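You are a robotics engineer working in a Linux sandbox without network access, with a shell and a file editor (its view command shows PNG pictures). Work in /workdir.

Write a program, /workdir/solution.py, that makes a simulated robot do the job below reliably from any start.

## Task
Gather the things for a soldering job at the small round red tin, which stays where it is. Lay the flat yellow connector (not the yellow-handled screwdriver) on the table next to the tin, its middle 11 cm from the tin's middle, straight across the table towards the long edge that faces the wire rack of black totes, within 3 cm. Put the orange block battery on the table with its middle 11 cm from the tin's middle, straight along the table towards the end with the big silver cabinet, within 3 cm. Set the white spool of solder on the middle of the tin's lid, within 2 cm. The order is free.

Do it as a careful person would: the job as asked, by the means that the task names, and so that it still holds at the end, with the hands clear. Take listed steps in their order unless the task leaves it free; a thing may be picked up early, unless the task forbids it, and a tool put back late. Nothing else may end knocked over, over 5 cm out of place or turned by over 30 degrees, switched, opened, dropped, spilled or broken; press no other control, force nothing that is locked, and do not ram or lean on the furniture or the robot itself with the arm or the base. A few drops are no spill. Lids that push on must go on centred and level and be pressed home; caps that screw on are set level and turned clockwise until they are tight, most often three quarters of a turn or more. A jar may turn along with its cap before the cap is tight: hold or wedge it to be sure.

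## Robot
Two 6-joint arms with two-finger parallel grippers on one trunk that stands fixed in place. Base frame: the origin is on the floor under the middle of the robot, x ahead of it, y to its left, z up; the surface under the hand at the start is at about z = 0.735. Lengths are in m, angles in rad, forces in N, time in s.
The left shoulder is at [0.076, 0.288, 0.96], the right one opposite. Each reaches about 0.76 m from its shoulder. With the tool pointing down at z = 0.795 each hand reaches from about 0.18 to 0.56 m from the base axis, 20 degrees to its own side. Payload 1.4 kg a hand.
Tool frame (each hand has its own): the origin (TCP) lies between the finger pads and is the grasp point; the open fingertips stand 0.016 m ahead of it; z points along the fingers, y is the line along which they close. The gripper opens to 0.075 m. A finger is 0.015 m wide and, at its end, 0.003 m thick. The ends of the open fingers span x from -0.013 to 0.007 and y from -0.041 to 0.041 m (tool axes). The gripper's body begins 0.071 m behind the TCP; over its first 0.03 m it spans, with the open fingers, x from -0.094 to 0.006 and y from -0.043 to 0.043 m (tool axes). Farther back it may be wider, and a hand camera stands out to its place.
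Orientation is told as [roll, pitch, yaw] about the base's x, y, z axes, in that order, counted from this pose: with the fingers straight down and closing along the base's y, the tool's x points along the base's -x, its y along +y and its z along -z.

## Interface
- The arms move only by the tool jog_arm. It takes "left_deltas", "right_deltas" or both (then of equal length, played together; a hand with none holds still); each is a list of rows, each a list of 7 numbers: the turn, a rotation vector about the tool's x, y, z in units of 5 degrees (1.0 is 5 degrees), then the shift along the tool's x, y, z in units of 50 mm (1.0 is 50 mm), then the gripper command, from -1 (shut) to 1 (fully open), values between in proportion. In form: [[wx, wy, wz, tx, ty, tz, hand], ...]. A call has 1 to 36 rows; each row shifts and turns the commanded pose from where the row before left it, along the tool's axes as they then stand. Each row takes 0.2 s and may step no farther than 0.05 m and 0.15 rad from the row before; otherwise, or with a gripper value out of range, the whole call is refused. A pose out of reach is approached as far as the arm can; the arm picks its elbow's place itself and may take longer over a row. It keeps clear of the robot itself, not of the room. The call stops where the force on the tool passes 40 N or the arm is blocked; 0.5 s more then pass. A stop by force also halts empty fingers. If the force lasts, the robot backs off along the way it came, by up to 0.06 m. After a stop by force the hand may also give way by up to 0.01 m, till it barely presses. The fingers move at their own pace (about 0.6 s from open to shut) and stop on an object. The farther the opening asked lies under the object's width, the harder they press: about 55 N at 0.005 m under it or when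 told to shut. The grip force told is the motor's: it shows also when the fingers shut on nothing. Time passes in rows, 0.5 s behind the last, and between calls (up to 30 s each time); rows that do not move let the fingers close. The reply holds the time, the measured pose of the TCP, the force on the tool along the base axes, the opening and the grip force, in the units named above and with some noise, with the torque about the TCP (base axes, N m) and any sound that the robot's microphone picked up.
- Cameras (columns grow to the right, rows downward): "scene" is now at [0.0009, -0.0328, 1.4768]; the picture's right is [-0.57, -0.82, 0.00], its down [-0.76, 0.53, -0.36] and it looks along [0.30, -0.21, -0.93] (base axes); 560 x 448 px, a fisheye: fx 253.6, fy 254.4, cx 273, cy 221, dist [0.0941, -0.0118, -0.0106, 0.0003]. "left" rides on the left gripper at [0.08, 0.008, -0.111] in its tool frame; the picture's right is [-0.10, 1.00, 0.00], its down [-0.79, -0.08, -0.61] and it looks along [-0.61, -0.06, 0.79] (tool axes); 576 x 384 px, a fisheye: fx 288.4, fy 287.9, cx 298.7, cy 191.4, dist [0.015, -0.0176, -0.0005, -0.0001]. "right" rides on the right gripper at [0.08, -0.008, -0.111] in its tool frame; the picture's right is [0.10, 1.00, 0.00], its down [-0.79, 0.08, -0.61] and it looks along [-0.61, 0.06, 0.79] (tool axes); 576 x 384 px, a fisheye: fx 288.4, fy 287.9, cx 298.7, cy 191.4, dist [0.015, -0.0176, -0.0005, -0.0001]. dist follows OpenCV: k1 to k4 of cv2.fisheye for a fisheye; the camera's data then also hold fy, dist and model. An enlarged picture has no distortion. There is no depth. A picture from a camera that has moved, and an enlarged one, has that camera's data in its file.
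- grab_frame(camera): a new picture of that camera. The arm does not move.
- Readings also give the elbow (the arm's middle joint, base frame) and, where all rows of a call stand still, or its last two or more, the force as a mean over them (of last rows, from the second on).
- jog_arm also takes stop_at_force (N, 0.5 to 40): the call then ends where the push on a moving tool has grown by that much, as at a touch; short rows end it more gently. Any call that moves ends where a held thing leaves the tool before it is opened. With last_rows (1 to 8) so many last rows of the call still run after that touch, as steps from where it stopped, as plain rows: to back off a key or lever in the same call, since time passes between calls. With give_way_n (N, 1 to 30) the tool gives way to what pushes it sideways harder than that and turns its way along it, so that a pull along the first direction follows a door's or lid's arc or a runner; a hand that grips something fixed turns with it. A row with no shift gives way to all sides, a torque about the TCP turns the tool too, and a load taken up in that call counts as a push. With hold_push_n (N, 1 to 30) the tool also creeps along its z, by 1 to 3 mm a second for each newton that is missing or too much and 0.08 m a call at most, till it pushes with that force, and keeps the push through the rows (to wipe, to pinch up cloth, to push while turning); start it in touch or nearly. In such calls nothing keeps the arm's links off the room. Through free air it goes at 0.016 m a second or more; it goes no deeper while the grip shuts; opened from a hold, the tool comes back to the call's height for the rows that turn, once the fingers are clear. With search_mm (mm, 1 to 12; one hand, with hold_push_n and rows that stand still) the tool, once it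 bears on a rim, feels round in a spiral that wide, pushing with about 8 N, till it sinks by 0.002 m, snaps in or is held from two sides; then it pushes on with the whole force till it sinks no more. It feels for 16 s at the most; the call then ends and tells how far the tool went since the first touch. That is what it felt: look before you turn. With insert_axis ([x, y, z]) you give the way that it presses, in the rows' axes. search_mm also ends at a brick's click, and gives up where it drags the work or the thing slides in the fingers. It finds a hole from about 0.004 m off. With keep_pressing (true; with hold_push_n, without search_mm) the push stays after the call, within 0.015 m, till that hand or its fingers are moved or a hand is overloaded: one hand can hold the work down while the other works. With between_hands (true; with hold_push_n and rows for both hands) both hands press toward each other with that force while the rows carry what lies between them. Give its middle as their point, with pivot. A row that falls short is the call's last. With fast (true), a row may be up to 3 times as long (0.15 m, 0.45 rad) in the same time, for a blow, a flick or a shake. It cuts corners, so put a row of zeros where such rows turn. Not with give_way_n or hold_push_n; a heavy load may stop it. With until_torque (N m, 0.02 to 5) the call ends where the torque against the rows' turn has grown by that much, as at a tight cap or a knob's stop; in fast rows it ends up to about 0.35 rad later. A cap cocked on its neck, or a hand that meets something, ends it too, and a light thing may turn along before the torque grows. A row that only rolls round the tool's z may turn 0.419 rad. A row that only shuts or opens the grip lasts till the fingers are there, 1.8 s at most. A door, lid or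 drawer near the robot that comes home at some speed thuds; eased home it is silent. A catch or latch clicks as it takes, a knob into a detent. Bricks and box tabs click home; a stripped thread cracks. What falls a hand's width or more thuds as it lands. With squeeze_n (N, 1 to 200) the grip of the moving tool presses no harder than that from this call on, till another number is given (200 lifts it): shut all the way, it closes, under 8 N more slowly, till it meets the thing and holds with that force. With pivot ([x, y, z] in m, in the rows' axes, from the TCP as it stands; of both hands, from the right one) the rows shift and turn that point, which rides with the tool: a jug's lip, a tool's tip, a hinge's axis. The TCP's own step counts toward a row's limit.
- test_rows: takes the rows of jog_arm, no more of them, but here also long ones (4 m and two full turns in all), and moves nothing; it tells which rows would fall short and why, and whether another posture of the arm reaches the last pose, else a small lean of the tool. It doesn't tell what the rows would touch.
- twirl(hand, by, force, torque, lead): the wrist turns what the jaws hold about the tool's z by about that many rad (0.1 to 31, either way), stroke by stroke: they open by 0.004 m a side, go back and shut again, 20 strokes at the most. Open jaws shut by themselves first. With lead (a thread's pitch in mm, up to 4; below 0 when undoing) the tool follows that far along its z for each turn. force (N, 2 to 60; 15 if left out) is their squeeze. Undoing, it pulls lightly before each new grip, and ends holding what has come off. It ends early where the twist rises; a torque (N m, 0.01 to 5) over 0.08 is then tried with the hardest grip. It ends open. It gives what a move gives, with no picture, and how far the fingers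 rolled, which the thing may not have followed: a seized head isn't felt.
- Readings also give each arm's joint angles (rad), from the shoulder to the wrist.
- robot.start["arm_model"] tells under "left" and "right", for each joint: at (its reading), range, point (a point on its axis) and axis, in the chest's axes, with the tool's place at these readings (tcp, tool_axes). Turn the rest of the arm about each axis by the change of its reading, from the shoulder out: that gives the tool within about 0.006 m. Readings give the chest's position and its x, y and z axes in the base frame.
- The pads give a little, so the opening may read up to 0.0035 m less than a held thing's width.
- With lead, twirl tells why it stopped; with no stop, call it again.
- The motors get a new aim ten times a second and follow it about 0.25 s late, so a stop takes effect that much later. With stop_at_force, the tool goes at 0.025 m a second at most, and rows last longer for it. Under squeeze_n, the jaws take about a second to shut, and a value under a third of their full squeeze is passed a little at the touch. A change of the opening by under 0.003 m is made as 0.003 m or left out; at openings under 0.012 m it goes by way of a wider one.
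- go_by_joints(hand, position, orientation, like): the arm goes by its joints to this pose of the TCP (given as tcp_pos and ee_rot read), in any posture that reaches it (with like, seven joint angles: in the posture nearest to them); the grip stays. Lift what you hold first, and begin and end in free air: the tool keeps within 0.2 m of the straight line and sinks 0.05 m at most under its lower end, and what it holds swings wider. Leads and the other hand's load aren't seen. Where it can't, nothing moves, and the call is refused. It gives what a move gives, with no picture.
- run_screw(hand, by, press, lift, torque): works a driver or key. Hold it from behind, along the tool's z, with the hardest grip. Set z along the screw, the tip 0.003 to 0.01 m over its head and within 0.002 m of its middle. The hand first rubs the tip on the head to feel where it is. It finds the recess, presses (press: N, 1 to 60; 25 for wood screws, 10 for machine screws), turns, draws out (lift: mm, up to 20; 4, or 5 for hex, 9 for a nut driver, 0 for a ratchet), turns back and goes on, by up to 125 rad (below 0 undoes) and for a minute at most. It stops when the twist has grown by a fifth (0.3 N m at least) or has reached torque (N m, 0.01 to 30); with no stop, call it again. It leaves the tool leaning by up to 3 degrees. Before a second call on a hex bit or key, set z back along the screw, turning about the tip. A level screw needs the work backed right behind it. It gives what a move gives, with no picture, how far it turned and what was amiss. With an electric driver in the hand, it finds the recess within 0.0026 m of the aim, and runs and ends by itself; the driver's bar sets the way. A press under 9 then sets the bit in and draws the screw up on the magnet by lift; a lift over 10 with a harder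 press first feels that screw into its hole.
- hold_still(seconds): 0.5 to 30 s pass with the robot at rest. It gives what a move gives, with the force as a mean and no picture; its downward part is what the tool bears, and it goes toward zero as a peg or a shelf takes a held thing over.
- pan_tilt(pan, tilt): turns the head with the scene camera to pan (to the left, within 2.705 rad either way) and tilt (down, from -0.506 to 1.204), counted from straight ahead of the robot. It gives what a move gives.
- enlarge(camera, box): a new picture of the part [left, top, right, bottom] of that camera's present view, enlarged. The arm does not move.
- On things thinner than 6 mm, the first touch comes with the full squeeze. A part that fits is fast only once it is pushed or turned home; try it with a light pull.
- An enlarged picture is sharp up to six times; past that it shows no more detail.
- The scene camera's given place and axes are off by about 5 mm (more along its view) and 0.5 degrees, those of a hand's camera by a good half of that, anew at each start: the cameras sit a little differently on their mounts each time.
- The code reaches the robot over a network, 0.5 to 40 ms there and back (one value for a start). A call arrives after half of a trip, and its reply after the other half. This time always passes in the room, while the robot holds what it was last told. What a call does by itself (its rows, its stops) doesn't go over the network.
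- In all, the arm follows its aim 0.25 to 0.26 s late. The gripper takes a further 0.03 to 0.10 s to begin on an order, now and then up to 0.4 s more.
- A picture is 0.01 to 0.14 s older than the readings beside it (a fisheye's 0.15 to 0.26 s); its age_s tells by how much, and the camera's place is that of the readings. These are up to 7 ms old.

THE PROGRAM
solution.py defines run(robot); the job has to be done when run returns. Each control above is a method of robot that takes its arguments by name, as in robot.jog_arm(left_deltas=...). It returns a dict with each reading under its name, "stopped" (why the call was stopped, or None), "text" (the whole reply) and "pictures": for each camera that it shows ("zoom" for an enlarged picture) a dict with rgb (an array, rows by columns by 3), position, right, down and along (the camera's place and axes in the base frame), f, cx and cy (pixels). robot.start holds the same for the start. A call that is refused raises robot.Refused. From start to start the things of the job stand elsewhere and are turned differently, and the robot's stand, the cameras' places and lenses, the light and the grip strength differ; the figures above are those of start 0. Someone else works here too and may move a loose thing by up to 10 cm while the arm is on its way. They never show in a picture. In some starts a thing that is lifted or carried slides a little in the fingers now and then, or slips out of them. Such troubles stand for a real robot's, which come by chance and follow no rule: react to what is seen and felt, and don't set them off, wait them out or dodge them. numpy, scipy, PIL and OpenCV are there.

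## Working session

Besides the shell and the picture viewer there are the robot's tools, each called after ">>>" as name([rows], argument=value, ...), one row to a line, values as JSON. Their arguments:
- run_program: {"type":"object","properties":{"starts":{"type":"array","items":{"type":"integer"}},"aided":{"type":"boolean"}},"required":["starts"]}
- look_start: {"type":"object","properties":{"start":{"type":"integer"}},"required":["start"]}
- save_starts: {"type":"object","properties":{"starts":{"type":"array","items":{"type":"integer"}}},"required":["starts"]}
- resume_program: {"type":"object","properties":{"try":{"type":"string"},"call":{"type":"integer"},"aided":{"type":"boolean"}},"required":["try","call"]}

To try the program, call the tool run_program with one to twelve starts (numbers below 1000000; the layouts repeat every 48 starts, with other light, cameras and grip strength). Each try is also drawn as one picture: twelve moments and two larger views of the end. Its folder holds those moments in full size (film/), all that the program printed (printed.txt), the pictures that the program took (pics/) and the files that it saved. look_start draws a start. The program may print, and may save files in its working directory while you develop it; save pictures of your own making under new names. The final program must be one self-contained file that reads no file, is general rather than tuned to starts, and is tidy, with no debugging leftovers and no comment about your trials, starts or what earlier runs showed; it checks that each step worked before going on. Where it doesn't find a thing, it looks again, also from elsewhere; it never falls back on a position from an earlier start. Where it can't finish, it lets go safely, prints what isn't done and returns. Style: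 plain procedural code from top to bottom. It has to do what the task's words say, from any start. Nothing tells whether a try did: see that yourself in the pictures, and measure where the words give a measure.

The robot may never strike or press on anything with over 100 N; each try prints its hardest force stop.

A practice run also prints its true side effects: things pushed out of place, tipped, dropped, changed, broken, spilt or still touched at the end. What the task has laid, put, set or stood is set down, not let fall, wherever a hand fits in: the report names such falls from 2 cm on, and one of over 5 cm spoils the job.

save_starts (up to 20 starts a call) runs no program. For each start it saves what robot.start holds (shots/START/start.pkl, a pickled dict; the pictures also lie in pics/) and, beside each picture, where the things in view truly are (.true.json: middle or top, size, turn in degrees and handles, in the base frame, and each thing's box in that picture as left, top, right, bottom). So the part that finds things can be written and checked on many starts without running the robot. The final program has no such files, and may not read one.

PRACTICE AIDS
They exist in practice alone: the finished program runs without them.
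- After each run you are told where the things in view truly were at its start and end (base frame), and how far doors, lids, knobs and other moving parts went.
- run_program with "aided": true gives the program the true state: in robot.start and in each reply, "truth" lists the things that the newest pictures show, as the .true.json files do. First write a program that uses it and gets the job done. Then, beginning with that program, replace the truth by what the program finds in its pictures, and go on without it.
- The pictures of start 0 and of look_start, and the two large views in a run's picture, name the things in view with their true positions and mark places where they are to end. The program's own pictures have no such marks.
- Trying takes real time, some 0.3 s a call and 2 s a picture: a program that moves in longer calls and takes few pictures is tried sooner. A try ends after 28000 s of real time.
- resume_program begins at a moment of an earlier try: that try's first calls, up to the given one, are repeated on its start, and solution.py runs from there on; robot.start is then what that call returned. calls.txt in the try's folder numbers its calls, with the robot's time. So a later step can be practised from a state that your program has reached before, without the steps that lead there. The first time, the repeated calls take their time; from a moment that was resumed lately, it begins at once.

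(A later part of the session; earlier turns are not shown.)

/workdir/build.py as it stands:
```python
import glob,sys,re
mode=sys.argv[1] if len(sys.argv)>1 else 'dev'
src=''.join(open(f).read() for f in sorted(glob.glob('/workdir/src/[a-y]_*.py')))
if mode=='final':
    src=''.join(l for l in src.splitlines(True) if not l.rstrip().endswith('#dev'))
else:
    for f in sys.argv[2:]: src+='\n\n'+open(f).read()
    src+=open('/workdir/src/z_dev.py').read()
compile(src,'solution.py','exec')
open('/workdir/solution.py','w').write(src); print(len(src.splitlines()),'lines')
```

```bash
cd /workdir; cat src/c_motion.py; cat src/e_plan.py
```

```text
# ------------------------------------------------------------ moving the arms
#
# A pose is a position and a matrix of axes. "Read" poses are what the robot
# tells; "true" poses include the error that the hand's camera has shown.

class Setback(Exception):
    """A step did not work out."""


def new_cell(robot):
    """Everything that is known about the robot and the table."""
    cell = SimpleNamespace(robot=robot, readings=robot.start, things={}, clutter=None, home_pan=0.0,
                           toward_rack=None, failed=[],
                           opening={hand: WIDEST for hand in SIDE},
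                           error={hand: (np.zeros(3), np.eye(3)) for hand in SIDE})
    cell.command = {hand: read_pose(cell, hand) for hand in SIDE}
    return cell


def read_pose(cell, hand, readings=None):
    readings = readings or cell.readings
    turn = Rotation.from_euler("xyz", readings[hand + "_ee_rot"]).as_matrix()
    return np.array(readings[hand + "_tcp_pos"], float), turn @ FINGERS_DOWN


def true_pose(cell, hand):
    return as_true(cell, hand, read_pose(cell, hand))


def as_read(cell, hand, pose):
    shift, turn = cell.error[hand]
    return pose[0] - shift, turn.T @ pose[1]


def joints_at(cell, hand, pose):
    return joints_for(hand, *as_read(cell, hand, pose))[0]


def as_true(cell, hand, pose):
    shift, turn = cell.error[hand]
    return pose[0] + shift, turn @ pose[1]


def raised(cell, hand, pose, rise):
    return as_true(cell, hand, risen(hand, *as_read(cell, hand, pose), rise))


def backed(cell, hand, pose, back):
    """True poses drawn back along the fingers; the farther, the more they are upright and the elbow is bent."""
    axes = matrix(np.cross(UP, pose[1][..., 2]) * back / 0.3) @ pose[1]
    read = as_read(cell, hand, (pose[0] - back * axes[..., 2], axes))
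    return as_true(cell, hand, within_reach(hand, *read, reserve=0.1 * back))


def grip_width(cell, hand):
    return cell.readings[hand + "_grip_width"]


def go_to(cell, hand, pose):
    """Go by the joints to a read pose. This also settles where the command stands."""
    orientation = Rotation.from_matrix(pose[1] @ FINGERS_DOWN).as_euler("xyz")
    cell.command[hand] = pose
    with suppress(cell.robot.Refused):
        cell.readings = cell.robot.go_by_joints(hand=hand, position=pose[0].tolist(), orientation=orientation.tolist(),
                                                like=joints_for(hand, *pose)[0].tolist())


def jog(cell, hand, poses, pace, settling=0):
    """Lead the command through read poses, by the pace a row at most, and check that the hand follows."""
    position, axes = cell.command[hand]
    rows, stopped, grip = [], None, 2 * cell.opening[hand] / WIDEST - 1
    for pose in poses:
        for goal, goal_axes in zip(*straight_path(hand, (position, axes), pose, pace)):
            rows.append(np.r_[vector(axes.T @ goal_axes) / (5 * DEGREE), (goal - position) @ axes / 0.05, grip].tolist())
            position, axes = goal, goal_axes
    rows += [[0, 0, 0, 0, 0, 0, grip]] * settling
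    while rows and not stopped:
        cell.readings = cell.robot.jog_arm(**{hand + "_deltas": rows[:36]})
        rows, stopped = rows[36:], cell.readings["stopped"]
    cell.command[hand] = position, axes
    behind = length(position - read_pose(cell, hand)[0])
    if stopped or behind > 0.035:
        say('STOP', hand, stopped, cell.readings[hand + "_force"], (position - read_pose(cell, hand)[0]) * 1000)  #dev
        go_to(cell, hand, read_pose(cell, hand))
        # Friction alone can make a stretched arm count as blocked just short of its aim.
        if behind > 0.025 or "blocked" not in stopped:
            raise Setback(stopped or f"the {hand} hand did not follow")


def set_opening(cell, hand, opening):
    cell.opening[hand] = float(np.clip(opening, 0, WIDEST))
    jog(cell, hand, [cell.command[hand]], 0.01)


def travel(cell, hand, stations, pace=0.045):
    """Move through free air by way of these sets of joint angles."""
    jog(cell, hand, zip(*joint_path(hand, joints_for(hand, *cell.command[hand])[0], *stations)), pace)


def way_in(cell, hand, pose):
    """Joint angles from the parked arm to a pose: first round, then down."""
    joints = joints_at(cell, hand, pose)
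    return [np.r_[joints[0], PARKED[1:]], joints]


def miss_of(cell, hand, goal):
    position, axes = true_pose(cell, hand)
    return length(goal[0] - position) + 0.06 * length(vector(goal[1] @ axes.T))


def ease(cell, hand, goal, within):
    """Go gently to a true pose, then move each joint's command on by what friction leaves of its way.

    The corrections are small, as large ones set the arm swinging, and they never press the hand down hard.
    """
    for attempt in range(11):
        say('   ease', (true_pose(cell, hand)[0] - goal[0]) * 1000, vector(true_pose(cell, hand)[1] @ goal[1].T) / DEGREE, 'lead', (cell.command[hand][0] - read_pose(cell, hand)[0]) * 1000, cell.readings[hand + "_force"], truths(), level=2)  #dev
        miss = miss_of(cell, hand, goal)
        if miss < within + 0.0005 * attempt:
            return
        part, lower = (min(0.007 / miss, 1), 0.014) if attempt else (1, 0.005)
        way = joints_at(cell, hand, goal) - joints_for(hand, *read_pose(cell, hand))[0]
        position, axes, _ = pose_for(hand, joints_for(hand, *cell.command[hand])[0] + part * way)
        position[2] = max(position[2], as_read(cell, hand, goal)[0][2] - lower)
        jog(cell, hand, [within_reach(hand, position, axes, reserve=-0.0005)], 0.005, settling=3)
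    raise Setback(f"the {hand} hand did not get to its place")


def lift(cell, hand, rise, pace=0.012):
    """Raise the hand. It tilts where a joint comes to the end of its range."""
    rises = np.linspace(0, rise, int(rise / 0.025) + 2)[1:, None]
    joints = joints_for(hand, *risen(hand, *cell.command[hand], rises))[0]
    jog(cell, hand, zip(*pose_for(hand, in_range(joints))[:2]), pace)


def sink(cell, hand, depth):
    """Go down in short steps till the hand stops following. Tells whether it did within this depth.

    The joints are soft, so a touch shows far sooner in the hand's place than in the force.
    """
    heights = []
    for _ in range(int(depth / 0.002)):
        position, axes = cell.command[hand]
        jog(cell, hand, [within_reach(hand, position - 0.002 * UP, axes)], 0.004)
        heights.append(read_pose(cell, hand)[0][2])
        say('   down', true_pose(cell, hand)[0] * 1000, 'lead', (cell.command[hand][0] - read_pose(cell, hand)[0]) * 1000, cell.readings[hand + "_force"], level=2)  #dev
        under_way = heights[0] - heights[-1] > 0.005 or heights[-1] - position[2] > 0.01
        if under_way and len(heights) > 2 and heights[-3] - heights[-1] < 0.001:
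            jog(cell, hand, [(position + 0.001 * UP, axes)], 0.004)
            return True
    return False


def swing_in(cell, hand):
    """Swing the hand level toward the robot's middle, away from tall things that may stand beside or over it."""
    position, axes = cell.command[hand]
    offset = position - SHOULDER[hand]
    angle = -SIDE[hand] * max(SIDE[hand] * bearing_of(offset) + INWARD, 0)
    with suppress(Setback):
        jog(cell, hand, [(SHOULDER[hand] + turn @ offset, axes) for turn in turned("z", np.linspace(0, angle, 8))], 0.02)


def park(cell, hand):
    """Take the arm up and to its side, out of the head camera's way. Where it is held up, it backs off first."""
    for _ in range(4):
        with suppress(Setback):
            lift(cell, hand, max(1.12 - cell.command[hand][0][2], 0), 0.04)
            travel(cell, hand, [np.r_[joints_for(hand, *cell.command[hand])[0][0], PARKED[1:]], PARKED])
            break
        with suppress(Setback):
            position, axes = cell.command[hand]
            jog(cell, hand, [within_reach(hand, position - 0.03 * axes[:, 2], axes)], 0.01)
    go_to(cell, hand, pose_for(hand, PARKED)[:2])
    cell.error[hand] = np.zeros(3), np.eye(3)


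# ----------------------------------------------------------------- planning
#
# A "hold" is a thing as it lies in the tool frame. Costs grow from 0 where
# there is ample room to infinity where there is too little.

PAD = np.array([-0.004, 0.0, 0.007])
FAR_LOOK, NEAR_LOOK, LAST_LOOK = 0.13, 0.065, 0.03
STRETCHED = 0.01
CARRY_HEIGHTS = 0.06, 0.09, 0.12, 0.16

# The ways each thing may be left, and what they cost.
ENDS = {"connector": [(np.eye(3), 0), (turned("x", np.pi), 0)],
        "spool": [(np.eye(3), 0), (turned("x", np.pi), 0)],
        "battery": [(np.eye(3), 0)] + [(turned("y", np.pi / 2) @ turned("z", face * np.pi / 2), 10) for face in range(4)]}


def shortfall(value, least, ample):
    return np.where(value < least, np.inf, (np.maximum(ample - value, 0) / (ample - least)) ** 2)


def hold_of(thing, pose):
    position, axes = pose
    return new_thing(thing.kind, np.einsum("...i,...ij->...j", thing.middle - position, axes),
                     np.swapaxes(axes, -1, -2) @ thing.axes)


def closing_line(hold):
    """The line across a held thing along which the fingers press."""
    if hold.kind in ROUND:
        return np.eye(3)[1]
    line = hold.axes[:, np.abs(hold.axes[1]).argmax()]
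    return line * np.sign(line[1])


def pinched(hold):
    """The hold once the fingers have pushed the thing to the middle between them."""
    line = closing_line(hold)
    return new_thing(hold.kind, hold.middle - [0, (hold.middle - PAD) @ line / line[1], 0], hold.axes)


def held_thing(hold, pose):
    position, axes = pose
    return new_thing(hold.kind, position + axes @ hold.middle, axes @ hold.axes)


def pose_on(thing, hold):
    """The TCP pose that has this hold on a thing."""
    axes = thing.axes @ hold.axes.T
    return thing.middle - axes @ hold.middle, axes


def gaps(cell, points, without, body=True):
    """How near each set of points comes to the clutter, the other things and the robot's body."""
    index = np.moveaxis((points - cell.clutter.corner) / VOXEL, -1, 0)
    found = [ndimage.map_coordinates(cell.clutter.distance, index, order=1, mode="nearest") - VOXEL / 2]
    found += [thing_distance(points, thing) for thing in cell.things.values() if thing.kind not in without]
    found += [box_distance(points, middle, np.eye(3), size) - 0.008 for middle, size in BODY if body]
    return np.min(found, axis=(0, -1))


def spare_reach(cell, hand, pose):
    return joints_for(hand, *as_read(cell, hand, pose))[1]


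def reach_cost(cell, hand, pose):
    """For joints near the end of their range, and for a stretched arm, which swings."""
    joints, spare = joints_for(hand, *as_read(cell, hand, pose))
    margin = np.minimum(joints - LOWEST, HIGHEST - joints).min(-1)
    twisted = (joints[..., 5] - np.pi / 2) ** 2 + joints[..., 6] ** 2
    return (shortfall(spare, 0.0018, 0.04) + 5 * shortfall(spare, 0.0018, STRETCHED)
            + shortfall(margin, 0.03, 0.2) + 0.15 * twisted)


def heights_of(hand, pose, opening):
    """How high the hand's body and its lower fingertip are over the table."""
    position, axes = pose
    body, tips = ((axes[..., 2, :] @ points.T).min(-1) + position[..., 2] - TABLE
                  for points in (hand_points(hand), both_fingers(0.0)))
    return body, tips - opening / 2 * np.abs(axes[..., 2, 1])


def table_cost(hand, pose, opening=0.045):
    body, tips = heights_of(hand, pose, opening)
    return 3 * shortfall(body, -0.0001, 0.022) + 0.5 * shortfall(tips, -0.0001, 0.007)


def room_cost(cell, hand, pose, opening, kind, doubt=0.0):
    """For how near the hand and the arm, give or take a doubt, come to anything but the thing of this kind."""
    links = pose_for(hand, joints_at(cell, hand, pose))[2]
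    body, fingers = (gaps(cell, carried(pose, points), [kind]) - doubt
                     for points in (hand_points(hand), both_fingers(opening)))
    return (4 * shortfall(body, 0.0, 0.03) + 3 * shortfall(fingers, 0.0, 0.02)
            + 6 * shortfall(np.minimum(body, fingers), 0.0, 0.01)
            + 2 * shortfall(gaps(cell, links, [kind], body=False) - doubt, 0.035, 0.065))


def column_cost(cell, hand, pose, opening, kind, backs=()):
    """For the room at these poses, above them, and drawn back from them; the hand is surer of its place lower down."""
    stations = [(raised(cell, hand, pose, rise), 0) for rise in (0, LAST_LOOK, NEAR_LOOK, 0.11)]
    stations += [(backed(cell, hand, pose, back), 0.3 * max(back - NEAR_LOOK, 0)) for back in backs]
    reached = np.isfinite([reach_cost(cell, hand, station) for station, _ in stations]).all(0)
    room = np.max([room_cost(cell, hand, station, opening, kind, doubt) for station, doubt in stations], 0)
    return np.where(reached, room, np.inf)


def turning_cost(axes, other):
    """From 0 to 1 as two orientations differ."""
    return np.sqrt(np.maximum(3 - (axes * other).sum((-1, -2)), 0)) / 2


def grips_for(hand, thing):
    """TCP poses and openings that grip a thing, and what each costs for being askew, shallow or off the middle.

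    A skewed hand points at the thing's middle, so that the fingers turn it into line as they shut.
    """
    if thing.kind in ROUND and upright(thing):
        faces = np.arange(36) * np.pi / 18
    else:
        lines = [axis for axis in thing.axes.T if abs(axis[2]) < 0.5 and extent(thing, axis) < 0.06]
        faces = [bearing_of(line) + turn for line in lines for turn in (np.pi / 2, -np.pi / 2)]
    skews, banks, slides, margins, rises = {
        "connector": (range(-24, 25, 6), range(-21, 22, 7), np.linspace(-0.9, 0.9, 13), [28, 17], [2, 6]),
        "battery": ([-10, 0, 10], [0], [-0.4, 0, 0.4], [28, 18], [2, 5, 8, 12]),
        "spool": ([0], [0], [0], [28], [-2, 1, 4, 8])}[thing.kind]
    face, skew, bank, tilt, slide, rise, margin = (values.ravel() for values in np.meshgrid(
        faces, skews, banks, np.r_[-48:45:3, 45:63:1.5], slides, rises, margins))
    heading, width = face + skew * DEGREE, extent(thing, level(face + np.pi / 2))
    axes = tool_axes(heading, tilt * DEGREE, bank * DEGREE)
    cosine, sine = np.cos(skew * DEGREE), np.abs(np.sin(skew * DEGREE))
    along = slide * (cosine * extent(thing, level(face)) / 2 - sine * width / 3)
    opening = np.minimum(width + margin / 1000 + 2 * sine * np.abs(along), WIDEST)
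    position = thing.middle + along[:, None] * level(heading) + rise[:, None] / 1000 * UP - axes @ PAD
    position[:, 2] -= np.minimum(*heights_of(hand, (position, axes), opening)).clip(max=0)
    bite = thing.middle[2] + extent(thing, UP) / 2 - TABLE - heights_of(hand, (position, axes), -width)[1]
    cost = ((skew / 22) ** 2 * (1 + 3 * slide ** 2) + (bank / 16) ** 2 + ((tilt - 15) / 80) ** 2
            + 0.5 * slide ** 2 + 15 * np.abs(slide) ** 5 + 6 * shortfall(bite, 0.006, 0.015)
            + (rise - min(rises)) / (5 if thing.kind == "spool" else 25) + 3 * width)
    return (position, axes), opening, cost


def placings(cell, hand, hold, spot, count, leans):
    """TCP poses that set held things down on a spot, turned many ways, and their costs for reach and table."""
    ends, costs, lean = zip(*[(turned("z", 2 * np.pi * yaw / count) @ rest, cost + (lean / 7) ** 2, lean)
                              for rest, cost in ENDS[hold.kind] for yaw in range(count) for lean in leans])
    middle, own = hold.middle[..., None, :], hold.axes[..., None, :, :]
    axes = np.array(ends) @ np.swapaxes(own, -1, -2) @ turned("y", np.array(lean) * DEGREE)
    height = extent(new_thing(hold.kind, spot, axes @ own), UP)
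    pose = spot + height[..., None] / 2 * UP - (axes @ middle[..., None])[..., 0], axes
    return pose, costs + reach_cost(cell, hand, pose) + table_cost(hand, pose)


def best_placing(cell, hand, hold, spot, opening, start):
    """The best TCP pose to set a held thing down on a spot, coming from a pose, and its cost."""
    leans = [0, -4, 4, -8, 8, -14, 14] if hold.kind == "connector" else [0, -3, 3]
    pose, cost = placings(cell, hand, hold, spot, 36, leans)
    cost = cost + turning_cost(pose[1], start[1])
    best = np.argsort(cost)[:100]
    pose, cost = picked(pose, best), cost[best]
    beside = [hold.kind] + ["tin"] * int(spot[2] > TABLE)
    cost = cost + column_cost(cell, hand, pose, opening, hold.kind)
    cost = cost + 3 * shortfall(gaps(cell, carried(pose, surface(hold)), beside), 0.002, 0.02)
    return picked(pose, cost.argmin()), cost.min()


def best_carry(cell, hand, hold, start, end):
    """The poses over the start and the end between which a thing is best carried, and the cost."""
    options = []
    for height in CARRY_HEIGHTS:
        bottoms = [carried(pose, surface(hold))[:, 2].min() for pose in (start, end)]
        over = [raised(cell, hand, pose, max(TABLE + height - bottom, least))
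                for pose, bottom, least in zip((start, end), bottoms, (0, 0.045))]
        path = joint_path(hand, *(joints_for(hand, *pose)[0] for pose in over))
        load = carried(path, surface(hold))
        cost = (room_cost(cell, hand, path, extent(hold, np.eye(3)[1]), hold.kind, 0.004) + table_cost(hand, path)
                + 4 * shortfall(np.minimum(gaps(cell, load, [hold.kind]), load[..., 2].min(-1) - TABLE), 0.008, 0.04))
        options.append((over, cost.max() + 6 * height))
    return min(options, key=lambda option: option[1])


def best_grips(cell, hand, thing, spot, facing):
    """The most promising grips of a hand for moving a thing to a spot: their cost, pose and opening."""
    pose, opening, cost = grips_for(hand, thing)
    cost = cost + reach_cost(cell, hand, pose) + table_cost(hand, pose, opening)
    if facing is not None:
        cost = cost + 2 * turning_cost(pose[1], facing)
    for failed in cell.failed:
        if failed.hand == hand and failed.hold.kind == thing.kind:
            unlike = turning_cost(pose[1], failed.grip[1]) / 0.1 + length(pose[0] - failed.grip[0]) / 0.02
            cost = cost + 0.6 + 2 / (1 + unlike ** 2)

    keep = np.argsort(cost)[:np.clip(np.isfinite(cost).sum(), 1, 8000)]
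    pose, opening, cost = picked(pose, keep), opening[keep], cost[keep]
    cost = cost + shortfall(thing_distance(carried(pose, both_fingers(opening)), thing).min(-1), 0.004, 0.014)
    onward = placings(cell, hand, hold_of(thing, pose), spot, 12, [0])[1].min(-1)

    keep = np.argsort(cost + onward + room_cost(cell, hand, pose, opening, thing.kind))[:600]
    pose, opening, cost, onward = picked(pose, keep), opening[keep], cost[keep], onward[keep]
    cost = cost + column_cost(cell, hand, pose, opening, thing.kind, np.linspace(NEAR_LOOK + 0.02, FAR_LOOK, 3))
    return [(cost[i], picked(pose, i), opening[i]) for i in np.argsort(cost + onward)[np.arange(15) ** 2 % len(cost)]
            if np.isfinite(cost[i] + onward[i])]


def best_plan(cell, thing, spot, hands, facing=None):
    """The best way to move a thing to a spot, or None. With facing, grips near those tool axes are preferred."""
    best = None
    for hand in hands:
        for cost, pose, opening in best_grips(cell, hand, thing, spot, facing):
            if best and cost > best.cost:
                continue
            hold = hold_of(thing, pose)
            end, placing_cost = best_placing(cell, hand, hold, spot, opening, pose)
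            path = joint_path(hand, *way_in(cell, hand, backed(cell, hand, pose, FAR_LOOK)))
            cost = cost + placing_cost + room_cost(cell, hand, path, WIDEST, None, 0.02).max()
            if cost < (best.cost if best else np.inf):
                cost = cost + best_carry(cell, hand, hold, pose, end)[1]
            if cost < (best.cost if best else np.inf):
                best = SimpleNamespace(hand=hand, grip=pose, hold=hold, opening=opening, spot=spot, cost=cost)
                best.note = (placing_cost, end)  #dev
    say('plan', thing.kind, best and tell_plan(cell, thing, best))  #dev
    return best
```

```bash
cd /workdir; cat src/d_survey.py; cat src/z_dev.py; cat nt.sh nt2.sh res.py
```

```text
# ------------------------------------------------------- finding the things

HEAD_TILT = 0.85
STEREO_PAN = 1.2
VOXEL, GRID, TALLEST = 0.005, 260, 0.27


def head_view(cell, pan, tilt=HEAD_TILT):
    cell.readings = cell.robot.pan_tilt(pan=float(np.clip(pan, -2.7, 2.7)), tilt=tilt)
    return cell.robot.grab_frame(camera="scene")["pictures"]["scene"]


def hand_camera(cell, hand):
    """The hand's camera as it truly stands now, with its picture from the start."""
    (first, first_axes), (position, axes) = read_pose(cell, hand, cell.robot.start), true_pose(cell, hand)
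    return moved_camera(cell.robot.start["pictures"][hand], position - first, axes @ first_axes.T, first)


def truly_placed(cell, name, picture):
    if name == "scene":
        return picture
    return moved_camera(picture, *cell.error[name], read_pose(cell, name)[0])


def enlarged(cell, name, camera, point, radius):
    """A new picture of what lies within a radius of a point."""
    size = np.array(camera["rgb"].shape[1::-1])
    half = np.clip(camera["f"] * radius / length(point - camera["position"]), 46, 150)
    middle = np.clip(to_pixels(camera, point), half, size - half)
    box = [int(edge) for edge in (*(middle - half), *(middle + half))]
    return truly_placed(cell, name, cell.robot.enlarge(camera=name, box=box)["pictures"]["zoom"])


def behind_plate(camera):
    middle, size = PLATE
    return silhouette(camera, [middle + size * np.array(list(product(*[np.linspace(-0.5, 0.5, 30)] * 2, [0.5])))])


def behind_arms(cell, camera):
    parts = [corners(size) + middle for middle, size in BODY[1:]]
    for hand in SIDE:
        pose = true_pose(cell, hand)
        fingers = [carried(pose, finger_points(grip_width(cell, hand), side)) for side in (1, -1)]
        if length(camera["position"] - pose[0]) < 0.16:
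            rail = carried(pose, corners([0.1, 0.09, 0.01]) + [-0.044, 0, -0.073])
            parts += fingers + [rail]
        else:
            links = np.r_[[SHOULDER[hand]], pose_for(hand, joints_at(cell, hand, pose))[2]]
            ball = block([0.08] * 3, 0.04)
            parts += [np.r_[start + ball, end + ball] for start, end in zip(links, links[1:])]
            parts.append(np.concatenate(fingers + [carried(pose, hand_points(hand))]))
    return grown(silhouette(camera, parts), int(0.014 * camera["f"]))


def behind_robot(cell, camera):
    """Mask of the pixels that the robot may cover."""
    return behind_arms(cell, camera) | grown(behind_plate(camera), int(0.014 * camera["f"]))


def behind_others(cell, camera, kind, place):
    """Mask of the pixels where the plate, another thing or the clutter may hide this place."""
    eye = camera["position"]
    parts = [part for thing in cell.things.values() for part in shape_of(thing)
             if thing.kind != kind and length(thing.middle - eye) < length(place - eye)]
    if cell.clutter:
        tops = cell.clutter.tops
        tops = tops[(apart(tops, eye) < apart(place, eye) - 0.02) & (apart(tops, place) < 0.2)]
        parts += [corners([VOXEL, VOXEL, top[2] - TABLE]) + top - (top[2] - TABLE) / 2 * UP for top in tops]
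    return snapped(camera, behind_plate(camera)) | grown(silhouette(camera, parts), int(0.003 * camera["f"]))


def hints(cell, view, kind):
    """Places within reach where a view shows a patch of the thing's colour, the likeliest first."""
    top = top_view([view], np.array([0.3, 0.0, TABLE]), 0.0, 0.0025, 800)
    reachable = np.minimum(*(apart(top["spots"], place) for place in SHOULDER.values())) < 0.9
    free = top["seen"] & reachable & ~grown(behind_robot(cell, top), -3)
    expected = np.prod(np.sort(SIZE[kind])[1:]) / 0.0025 ** 2
    masks = colour_masks(top["rgb"] * free[..., None], kind)
    likeness, found, places = np.mean(masks, axis=0), [], []
    for mask in masks:
        for patch in patches(grown(grown(mask, -1), 1), 0.06 * expected):
            standing_out = likeness[patch].mean() - likeness[grown(patch, 6) & ~grown(patch, 2)].mean()
            found.append((0.15 * abs(np.log(patch.sum() / expected)) - standing_out, tuple(middle_pixel(patch))))
    for _, pixel in sorted(found):
        place = at_height(top["position"], to_rays(top, pixel), TABLE + 0.02)
        if all(apart(place, other) > 0.04 for other in places):
            places.append(place)
    return places[:12]


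def find(cell, name, view, kind):
    """Look for a thing in a view, first where it was last. Tells whether it was found."""
    if kind == "tin" and "spool" in cell.things and cell.things["spool"].middle[2] > TABLE + SIZE["tin"][2]:
        return True  # The spool rests on it and hides it.
    last = [cell.things[kind].middle] if kind in cell.things else []
    best, best_score = None, 0.58
    for place in last + hints(cell, view, kind):
        if best_score > 0.8 or not in_view(view, place):
            continue
        close = enlarged(cell, name, view, place, 0.1)
        hidden = behind_arms(cell, close) | behind_others(cell, close, kind, place)
        for outline in outlines(close, kind, place, 0.08, hidden):
            fits = [resting_fit(outline, kind, TABLE)]
            if kind == "spool" and "tin" in cell.things:
                score, thing = resting_fit(outline, kind, TABLE + SIZE["tin"][2])
                if thing and apart(thing.middle, cell.things["tin"].middle) < 0.035:
                    fits.append((score, thing))
            for score, thing in fits:
                if score > best_score:
                    best, best_score = thing, score
    say('find', name, kind, best and describe(cell, best), round(best_score, 2), level=1 if best else 0)  #dev
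    if best:
        cell.things[kind] = best
    return best is not None


def survey(cell, kinds):
    """Find these things with the head from several sides, then with the hands. Tells which are missing."""
    missing = list(kinds)
    for pan in cell.home_pan, -0.8, 0.8:
        if missing:
            view = head_view(cell, pan)
            missing = [kind for kind in missing if not find(cell, "scene", view, kind)]
    for hand, turn in product(SIDE, (-1.2, 1.2)):
        if missing:
            bearing = -SIDE[hand] * INWARD
            pose = SHOULDER[hand] + 0.26 * level(bearing) + 0.02 * UP, tool_axes(bearing + turn, 0.0)
            travel(cell, hand, way_in(cell, hand, pose))
            view = cell.robot.grab_frame(camera=hand)["pictures"][hand]
            missing = [kind for kind in missing if not find(cell, hand, view, kind)]
            park(cell, hand)
    for kind in missing:
        cell.things.pop(kind, None)
    return missing


# ----------------------------------------------- the table and its clutter

def bare_table(top, free, tin):
    """Mask of the pixels of a top view that show the bare table: its colour, and no edges."""
    pixel = (top["position"][2] - TABLE) / top["f"]
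    shades = cv2.GaussianBlur(np.log(top["rgb"] + np.float32(8)), (0, 0), 1.2)
    shades -= np.median(shades[free & (apart(top["spots"], tin.middle) < 0.25)], axis=0)
    light = shades.mean(-1)
    like = free & (np.abs(shades - light[..., None]).max(-1) < 0.09) & (light > -0.55) & (light < 0.7)
    like &= ndimage.gaussian_gradient_magnitude(light, 1.0) < 0.03
    inner = grown(like, -int(0.007 / pixel))
    return like & grown(np.any(patches(inner, (0.12 / pixel) ** 2), axis=0), int(0.008 / pixel))


def across_table(cell):
    """The bearing square to the table's long edges, one way or the other."""
    tin = cell.things["tin"]
    top = top_view([head_view(cell, bearing_of(tin.middle))], tin.middle, 0.0, 0.003, 600)
    free = top["seen"] & ~behind_robot(cell, top)
    whole = ndimage.binary_fill_holes(bare_table(top, free, tin))
    edge = top["spots"][whole & ~grown(whole, -1) & grown(free, -4)]
    bearings = np.arange(720) * np.pi / 720
    lines = ((edge - tin.middle) @ level(bearings).T / 0.002 + 1000).astype(int)
    votes = [np.convolve(np.bincount(line), [1, 2, 2, 1]).max() for line in lines.T]
    show('edge', top["rgb"], whole & ~grown(whole, -1) & grown(free, -4), ~free)  #dev
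    return bearings[np.argmax(votes)]


def find_rack(cell):
    """The way across the table toward the rack: the side with the totes' yellow lids."""
    across = across_table(cell)
    for tilt in 0.45, 0.15:
        lids = []
        for bearing in across, across - np.pi:
            view = head_view(cell, bearing, tilt)
            hue, strength, value = hue_strength_value(view["rgb"])
            yellow = (hue > 45) & (hue < 70) & (strength > 0.5) & (value > 0.3)
            lids.append((yellow & (pixel_rays(view) @ level(bearing) > 0.75)).sum())
        say('rack', np.round(across / DEGREE, 1), lids)  #dev
        if max(lids) > 100 + 3 * min(lids):
            return level(across - np.pi * np.argmax(lids))
    raise Setback("the rack of totes was not found")


def aligned(top, other, bare):
    """The other top view's picture, laid onto this one by the grain of the bare table."""
    grains = []
    for rgb in top["rgb"], other["rgb"]:
        light = np.log(rgb.mean(-1, dtype=np.float32) + 20)
        grains.append(np.clip(cv2.GaussianBlur(light, (0, 0), 1.5) - cv2.GaussianBlur(light, (0, 0), 7), -0.02, 0.02))
    likeness = cv2.matchTemplate(np.pad(grains[1] * bare, 20), grains[0] * bare, cv2.TM_CCORR)
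    warp = np.eye(3, dtype=np.float32)
    warp[:2, 2] = np.array(cv2.minMaxLoc(likeness)[3]) - 20
    stop = cv2.TERM_CRITERIA_COUNT | cv2.TERM_CRITERIA_EPS, 30, 1e-4
    try:
        warp = cv2.findTransformECC(*grains, warp.copy(), cv2.MOTION_HOMOGRAPHY, stop, bare.astype(np.uint8), 1)[1]
    except cv2.error:
        print("The two views of the table are matched by a shift only.")
    say('warp', warp.ravel(), level=1)  #dev
    return cv2.warpPerspective(other["rgb"], warp, bare.shape[::-1], flags=cv2.INTER_CUBIC | cv2.WARP_INVERSE_MAP)


def stereo_heights(top, other, bare):
    """For each pixel of a top view, how high over the table the two views put it."""
    pair = [cv2.GaussianBlur(np.clip((np.log(rgb + np.float32(20)) - 3) * 95, 0, 255), (0, 0), 0.7).astype(np.uint8)
            for rgb in (top["rgb"], aligned(top, other, bare))]
    matcher = cv2.StereoSGBM_create(minDisparity=-4, numDisparities=32, blockSize=5, P1=200, P2=2400,
                                    mode=cv2.STEREO_SGBM_MODE_HH)
    depth = top["position"][2] - TABLE
    slip = cv2.medianBlur(np.maximum(matcher.compute(*pair), 0).astype(np.float32), 5) / 16 * depth / top["f"]
    return depth * slip / (apart(top["position"], other["position"]) + slip)


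def stereo_scale(cell, top, heights):
    """How the measured heights of the known things compare with their true ones."""
    ratios = []
    for points in map(surface, cell.things.values()):
        tallest = points[:, 2].max()
        face = silhouette(top, [points[points[:, 2] > tallest - 0.003]])
        ratios += [np.median(heights[face]) / (tallest - TABLE)] if face.any() else []
    return np.clip(np.median(ratios), 0.7, 1.3)


def column_heights(top, feet, mask):
    """How tall a column on each foot could be without leaving a mask of the top view."""
    heights, standing = np.zeros(feet.shape[:2]), np.ones(feet.shape[:2], bool)
    for height in np.arange(0.002, TALLEST, 0.003):
        pixels = to_pixels(top, feet + height * UP).round().astype(int).clip(0, len(mask) - 1)
        standing &= mask[pixels[..., 1], pixels[..., 0]]
        heights[standing] = height
    return heights


def clutter_heights(cell, feet, top, other):
    """The clutter's height on each foot of a grid.

    Small things are measured by stereo. Large ones are too plain for that,
    and are taken to be as tall as they could be.
    """
    eye = top["position"]
    free = top["seen"] & other["seen"] & ~behind_robot(cell, top)
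    bare = bare_table(top, free, cell.things["tin"])
    own = grown(silhouette(top, [part for thing in cell.things.values() for part in shape_of(thing)]), 7)
    if "connector" in cell.things:
        grey = hue_strength_value(top["rgb"])[1] < 0.25
        own &= ~(grey & grown(silhouette(top, shape_of(cell.things["connector"])), -2))

    edges = np.percentile(top["spots"][bare] @ cell.toward_rack, [0.1, 99.9])

    def on_table(points):
        return np.abs(points @ cell.toward_rack - edges.mean()) < np.ptp(edges) / 2 - 0.015

    small = grown(~bare, -3) & free & ~own & on_table(top["spots"])
    rise = stereo_heights(top, other, grown(bare, -8))
    rise = rise[small] / stereo_scale(cell, top, rise)
    points = eye + (top["spots"][small] - eye) * (1 - rise[:, None] / (eye[2] - TABLE))
    index = tuple(((points - feet[0, 0]) / VOXEL).round().astype(int)[:, :2].clip(0, GRID - 1).T)
    heights, support = np.zeros((2, GRID, GRID))
    np.maximum.at(heights, index, rise)
    np.add.at(support, index, 1)
    heights = np.minimum(heights * (support > 5), column_heights(top, feet, grown(~bare, 1)))
    heights = ndimage.median_filter(ndimage.grey_closing(heights, 3), 3)

    large = grown(grown(~bare & ~own, -45), 45)
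    in_sight = (column_heights(top, feet, free) > 0) & on_table(feet)
    heights = np.maximum(heights, ndimage.grey_opening(column_heights(top, feet, large) * in_sight, 5))
    heights[heights < 0.008] = 0
    for thing in cell.things.values():
        heights[thing_distance(feet + (thing.middle[2] - TABLE) * UP, thing) < 0.006] = 0
    show('bare', top["rgb"], small, ~free)  #dev
    return heights


def map_clutter(cell):
    """Measure what else stands on the table, and how far each point above the table is from it."""
    tin = cell.things["tin"].middle
    middle = np.mean([thing.middle for thing in cell.things.values()], axis=0)
    ahead = bearing_of(tin)
    tiles = [middle + 0.24 * level(ahead + (quarter + 0.5) * np.pi / 2) for quarter in range(4)]
    views = []
    for pan in cell.home_pan + np.copysign(STEREO_PAN, ahead - cell.home_pan), cell.home_pan:
        view = head_view(cell, pan)
        views.insert(0, [view] + [enlarged(cell, "scene", view, tile, 0.23) for tile in tiles])
    baseline = bearing_of(views[1][0]["position"] - views[0][0]["position"])
    offsets = (np.stack(np.indices((GRID, GRID)), -1) - GRID / 2) * VOXEL
    feet = np.dstack([tin[:2] + offsets, np.full((GRID, GRID), TABLE)])
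    heights = clutter_heights(cell, feet, *(top_view(group, tin, baseline, 0.001, 1300) for group in views))
    solid = (np.arange(0, TALLEST + 0.05, VOXEL) < heights[..., None] + VOXEL / 2) & (heights[..., None] > 0)
    cell.clutter = SimpleNamespace(corner=feet[0, 0], tops=(feet + heights[..., None] * UP)[heights > 0],
                                   distance=ndimage.distance_transform_edt(~solid, VOXEL).astype(np.float32))
    show_heights(heights)  #dev


# ---- development only
import pickle, time, traceback
np.set_printoptions(precision=1, suppress=True, linewidth=200)
NAME = {'tin': 'flux tin lid', 'spool': 'solder spool', 'battery': 'block battery', 'connector': 'thermocouple connector'}
TRUTH = {}
NOTES = []
VERBOSE = 0
SHOWN = [0]
LOG = []


def say(*a, level=0):
    line = f"[{len(LOG)}] " + ' '.join(str(np.array(x) if isinstance(x, list) and x and isinstance(x[0], float) else x) for x in a)
    NOTES.append(line)
    if level <= VERBOSE - 1:
        print(line)


def describe(cell, thing):
    o = f"{thing.middle * 1000} yaw {bearing_of(thing.axes[:, 0] if upright(thing) else thing.axes[:, 2]) / DEGREE:.0f} {'' if upright(thing) else 'LYING'}"
    t = TRUTH.get(NAME[thing.kind])
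    if t:
        o += f" err {(thing.middle - t['centre'])[:2] * 1000} trueyaw {t['yaw']}"
    return o


def show(name, rgb, *masks):
    im = rgb.copy()
    for m, c in zip(masks, [(255, 0, 255), (0, 0, 255), (0, 255, 0)]):
        im[m] = 0.5 * im[m] + 0.5 * np.array(c)
    SHOWN[0] += 1
    cv2.imwrite(f'dbg_{SHOWN[0]:02d}_{name}.jpg', im[..., ::-1])


def show_heights(h):
    im = cv2.applyColorMap(np.clip(h / 0.08 * 255, 0, 255).astype(np.uint8), cv2.COLORMAP_TURBO)[::-1, ::-1, ::-1]
    show('heights', cv2.resize(im, None, fx=3, fy=3, interpolation=cv2.INTER_NEAREST))


UNITS = np.array([1000] * 3 + [1 / DEGREE] * 3 + [1000, 1000, 1 / DEGREE])
FITS = []


def tell_pose(pose):
    p, R = pose
    head = np.arctan2(-R[0, 1], R[1, 1]); z = turned('z', -head) @ R[:, 2]
    return f"{p * 1000} head {head / DEGREE:.0f} tilt {np.arctan2(z[0], np.hypot(z[1], z[2])) / DEGREE:.0f} bank {np.arcsin(R[2, 1]) / DEGREE:.0f}"


def tell_plan(cell, thing, plan):
    pose = pose_on(thing, plan.hold); h = plan.hand
    g = [gaps(cell, carried(pose, pts), [thing.kind]) for pts in (hand_points(h), both_fingers(plan.opening))]
    low = carried(pose, hand_points(h))[:, 2].min() - TABLE
    pad = (pose[0] + pose[1] @ PAD - thing.middle) @ thing.axes
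    return (f"{h} cost {plan.cost:.1f} (place {plan.note[0]:.1f}) {tell_pose(pose)} pad {pad * 1000} open {plan.opening * 1000:.0f} gaps {np.array(g + [low]) * 1000}"
            f" spare {joints_for(h, *as_read(cell, h, pose))[1] * 1000:.0f} -> {tell_pose(plan.note[1])}")


def true_height(thing):
    t = TRUTH.get(NAME[thing.kind])
    return f"dz {(thing.middle[2] - t['centre'][2]) * 1000:.1f} tilt {np.arccos(min(1, abs(thing.axes[2, 2]))) / DEGREE:.0f} truetilt {t.get('tilt')}" if t else ''


def draw_fit(sights):
    for ol, th in sights:
        sc = match(ol, th); key = (len(LOG), th.kind)
        if FITS and FITS[-1][0] == key:
            if FITS[-1][1] >= sc:
                continue
            FITS.pop()
        im = ol.camera['rgb'].copy(); im[ol.hidden] = im[ol.hidden] * .7 + np.array([0, 0, 70])
        for part in shape_of(th):
            cv2.polylines(im, [cv2.convexHull(to_pixels(ol.camera, part).round().astype(np.int32))], True, (255, 0, 255), 1)
        for p in to_pixels(ol.camera, ol.camera['position'] + ol.rim):
            cv2.circle(im, tuple(map(int, p.round())), 2, (0, 255, 0), -1)
        im = cv2.resize(im, (320, 320), interpolation=cv2.INTER_AREA)
        cv2.putText(im, f'{len(LOG)} {sc:.2f}', (5, 20), 0, .6, (255, 255, 0), 2)
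        FITS.append((key, sc, im))


SIGHTS = []


def keep_sight(camera, thing, hidden, within, pose):
    c = {k: v for k, v in camera.items() if k != 'rgb'}
    SIGHTS.append((len(LOG), c, cv2.imencode('.png', camera['rgb'])[1], vars(thing).copy(), np.packbits(hidden), within, pose, dict(TRUTH)))


def save_fits():
    pickle.dump(SIGHTS, open('sights.pkl', 'wb'))
    if FITS:
        o = np.zeros((320 * ((len(FITS) + 5) // 6), 320 * 6, 3), np.uint8)
        for k, f in enumerate(FITS):
            o[k // 6 * 320:k // 6 * 320 + 320, k % 6 * 320:k % 6 * 320 + 320] = f[2]
        cv2.imwrite('fits.jpg', o[..., ::-1])


class Log:
    def __init__(s, robot):
        s.r = robot; s.start = robot.start; s.Refused = robot.Refused
        s.keep('start', {}, robot.start)

    def keep(s, n, k, r):
        for t in r.get('truth', []) or []:
            TRUTH[t['name']] = t
        r = dict(r); r['pictures'] = {c: {a: b for a, b in p.items() if a != 'rgb'} for c, p in (r.get('pictures') or {}).items()}
        LOG.append((n, k, r))

    def __getattr__(s, n):
        f = getattr(s.r, n)

        def g(**k):
            r = f(**k); s.keep(n, k, r)
            return r
        return g


plain_run = globals().get('run')


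def run(robot):
    try:
        plain_run(Log(robot))
    except Exception:
        NOTES.append(traceback.format_exc()); print(traceback.format_exc()[-900:])
    finally:
        save_fits()
        pickle.dump(LOG, open('log.pkl', 'wb'))
        open('notes.txt', 'w').write('\n'.join(NOTES) + '\n')


def truths():
    return ' '.join(f"{k[:4]} {np.array(TRUTH[n]['centre']) * 1000} {TRUTH[n]['yaw']}" for k, n in NAME.items() if n in TRUTH and k in ('connector', 'spool'))
#!/bin/bash
# brief notes of a run
grep -v "   ease\|   down\|park lead\|warp\|  error\|  off \|saw tin 0 \|find scene.* \(1.0\|0.9[0-9]*\)$\|  hold " runs/$1/notes.txt | cut -c1-200
#!/bin/bash
# the connector's part of a run
awk '/plan connector/{on=1} /plan battery|plan spool/{on=0} on' runs/$1/notes.txt | grep -v "   down\|warp\|  off \|  hold \|saw tin\|both\|find scene" | cut -c1-${2:-165}
# python res.py RUNPREFIX : errors from the last truths and setbacks
import pickle,sys,glob,numpy as np,re
for d in sorted(glob.glob('runs/'+sys.argv[1]+'*')):
    notes=open(d+'/notes.txt').read().splitlines()
    print(d, len(notes), '|', '; '.join(l[:70] for l in notes if re.search('SETBACK|STOP|Traceback|unseen.*in sight',l)))
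```

```bash
cd /workdir; python build.py dev; wc -l solution.py; grep -n "x_" solution.py | head
```

```text
1758 lines
1758 solution.py
84:def box_distance(points, middle, axes, size):
136:        return box_distance(points, thing.middle, thing.axes, SIZE[thing.kind])
139:    return box_distance(flat, 0, np.eye(3), SIZE[thing.kind])
1097:    found += [box_distance(points, middle, np.eye(3), size) - 0.008 for middle, size in BODY if body]
```

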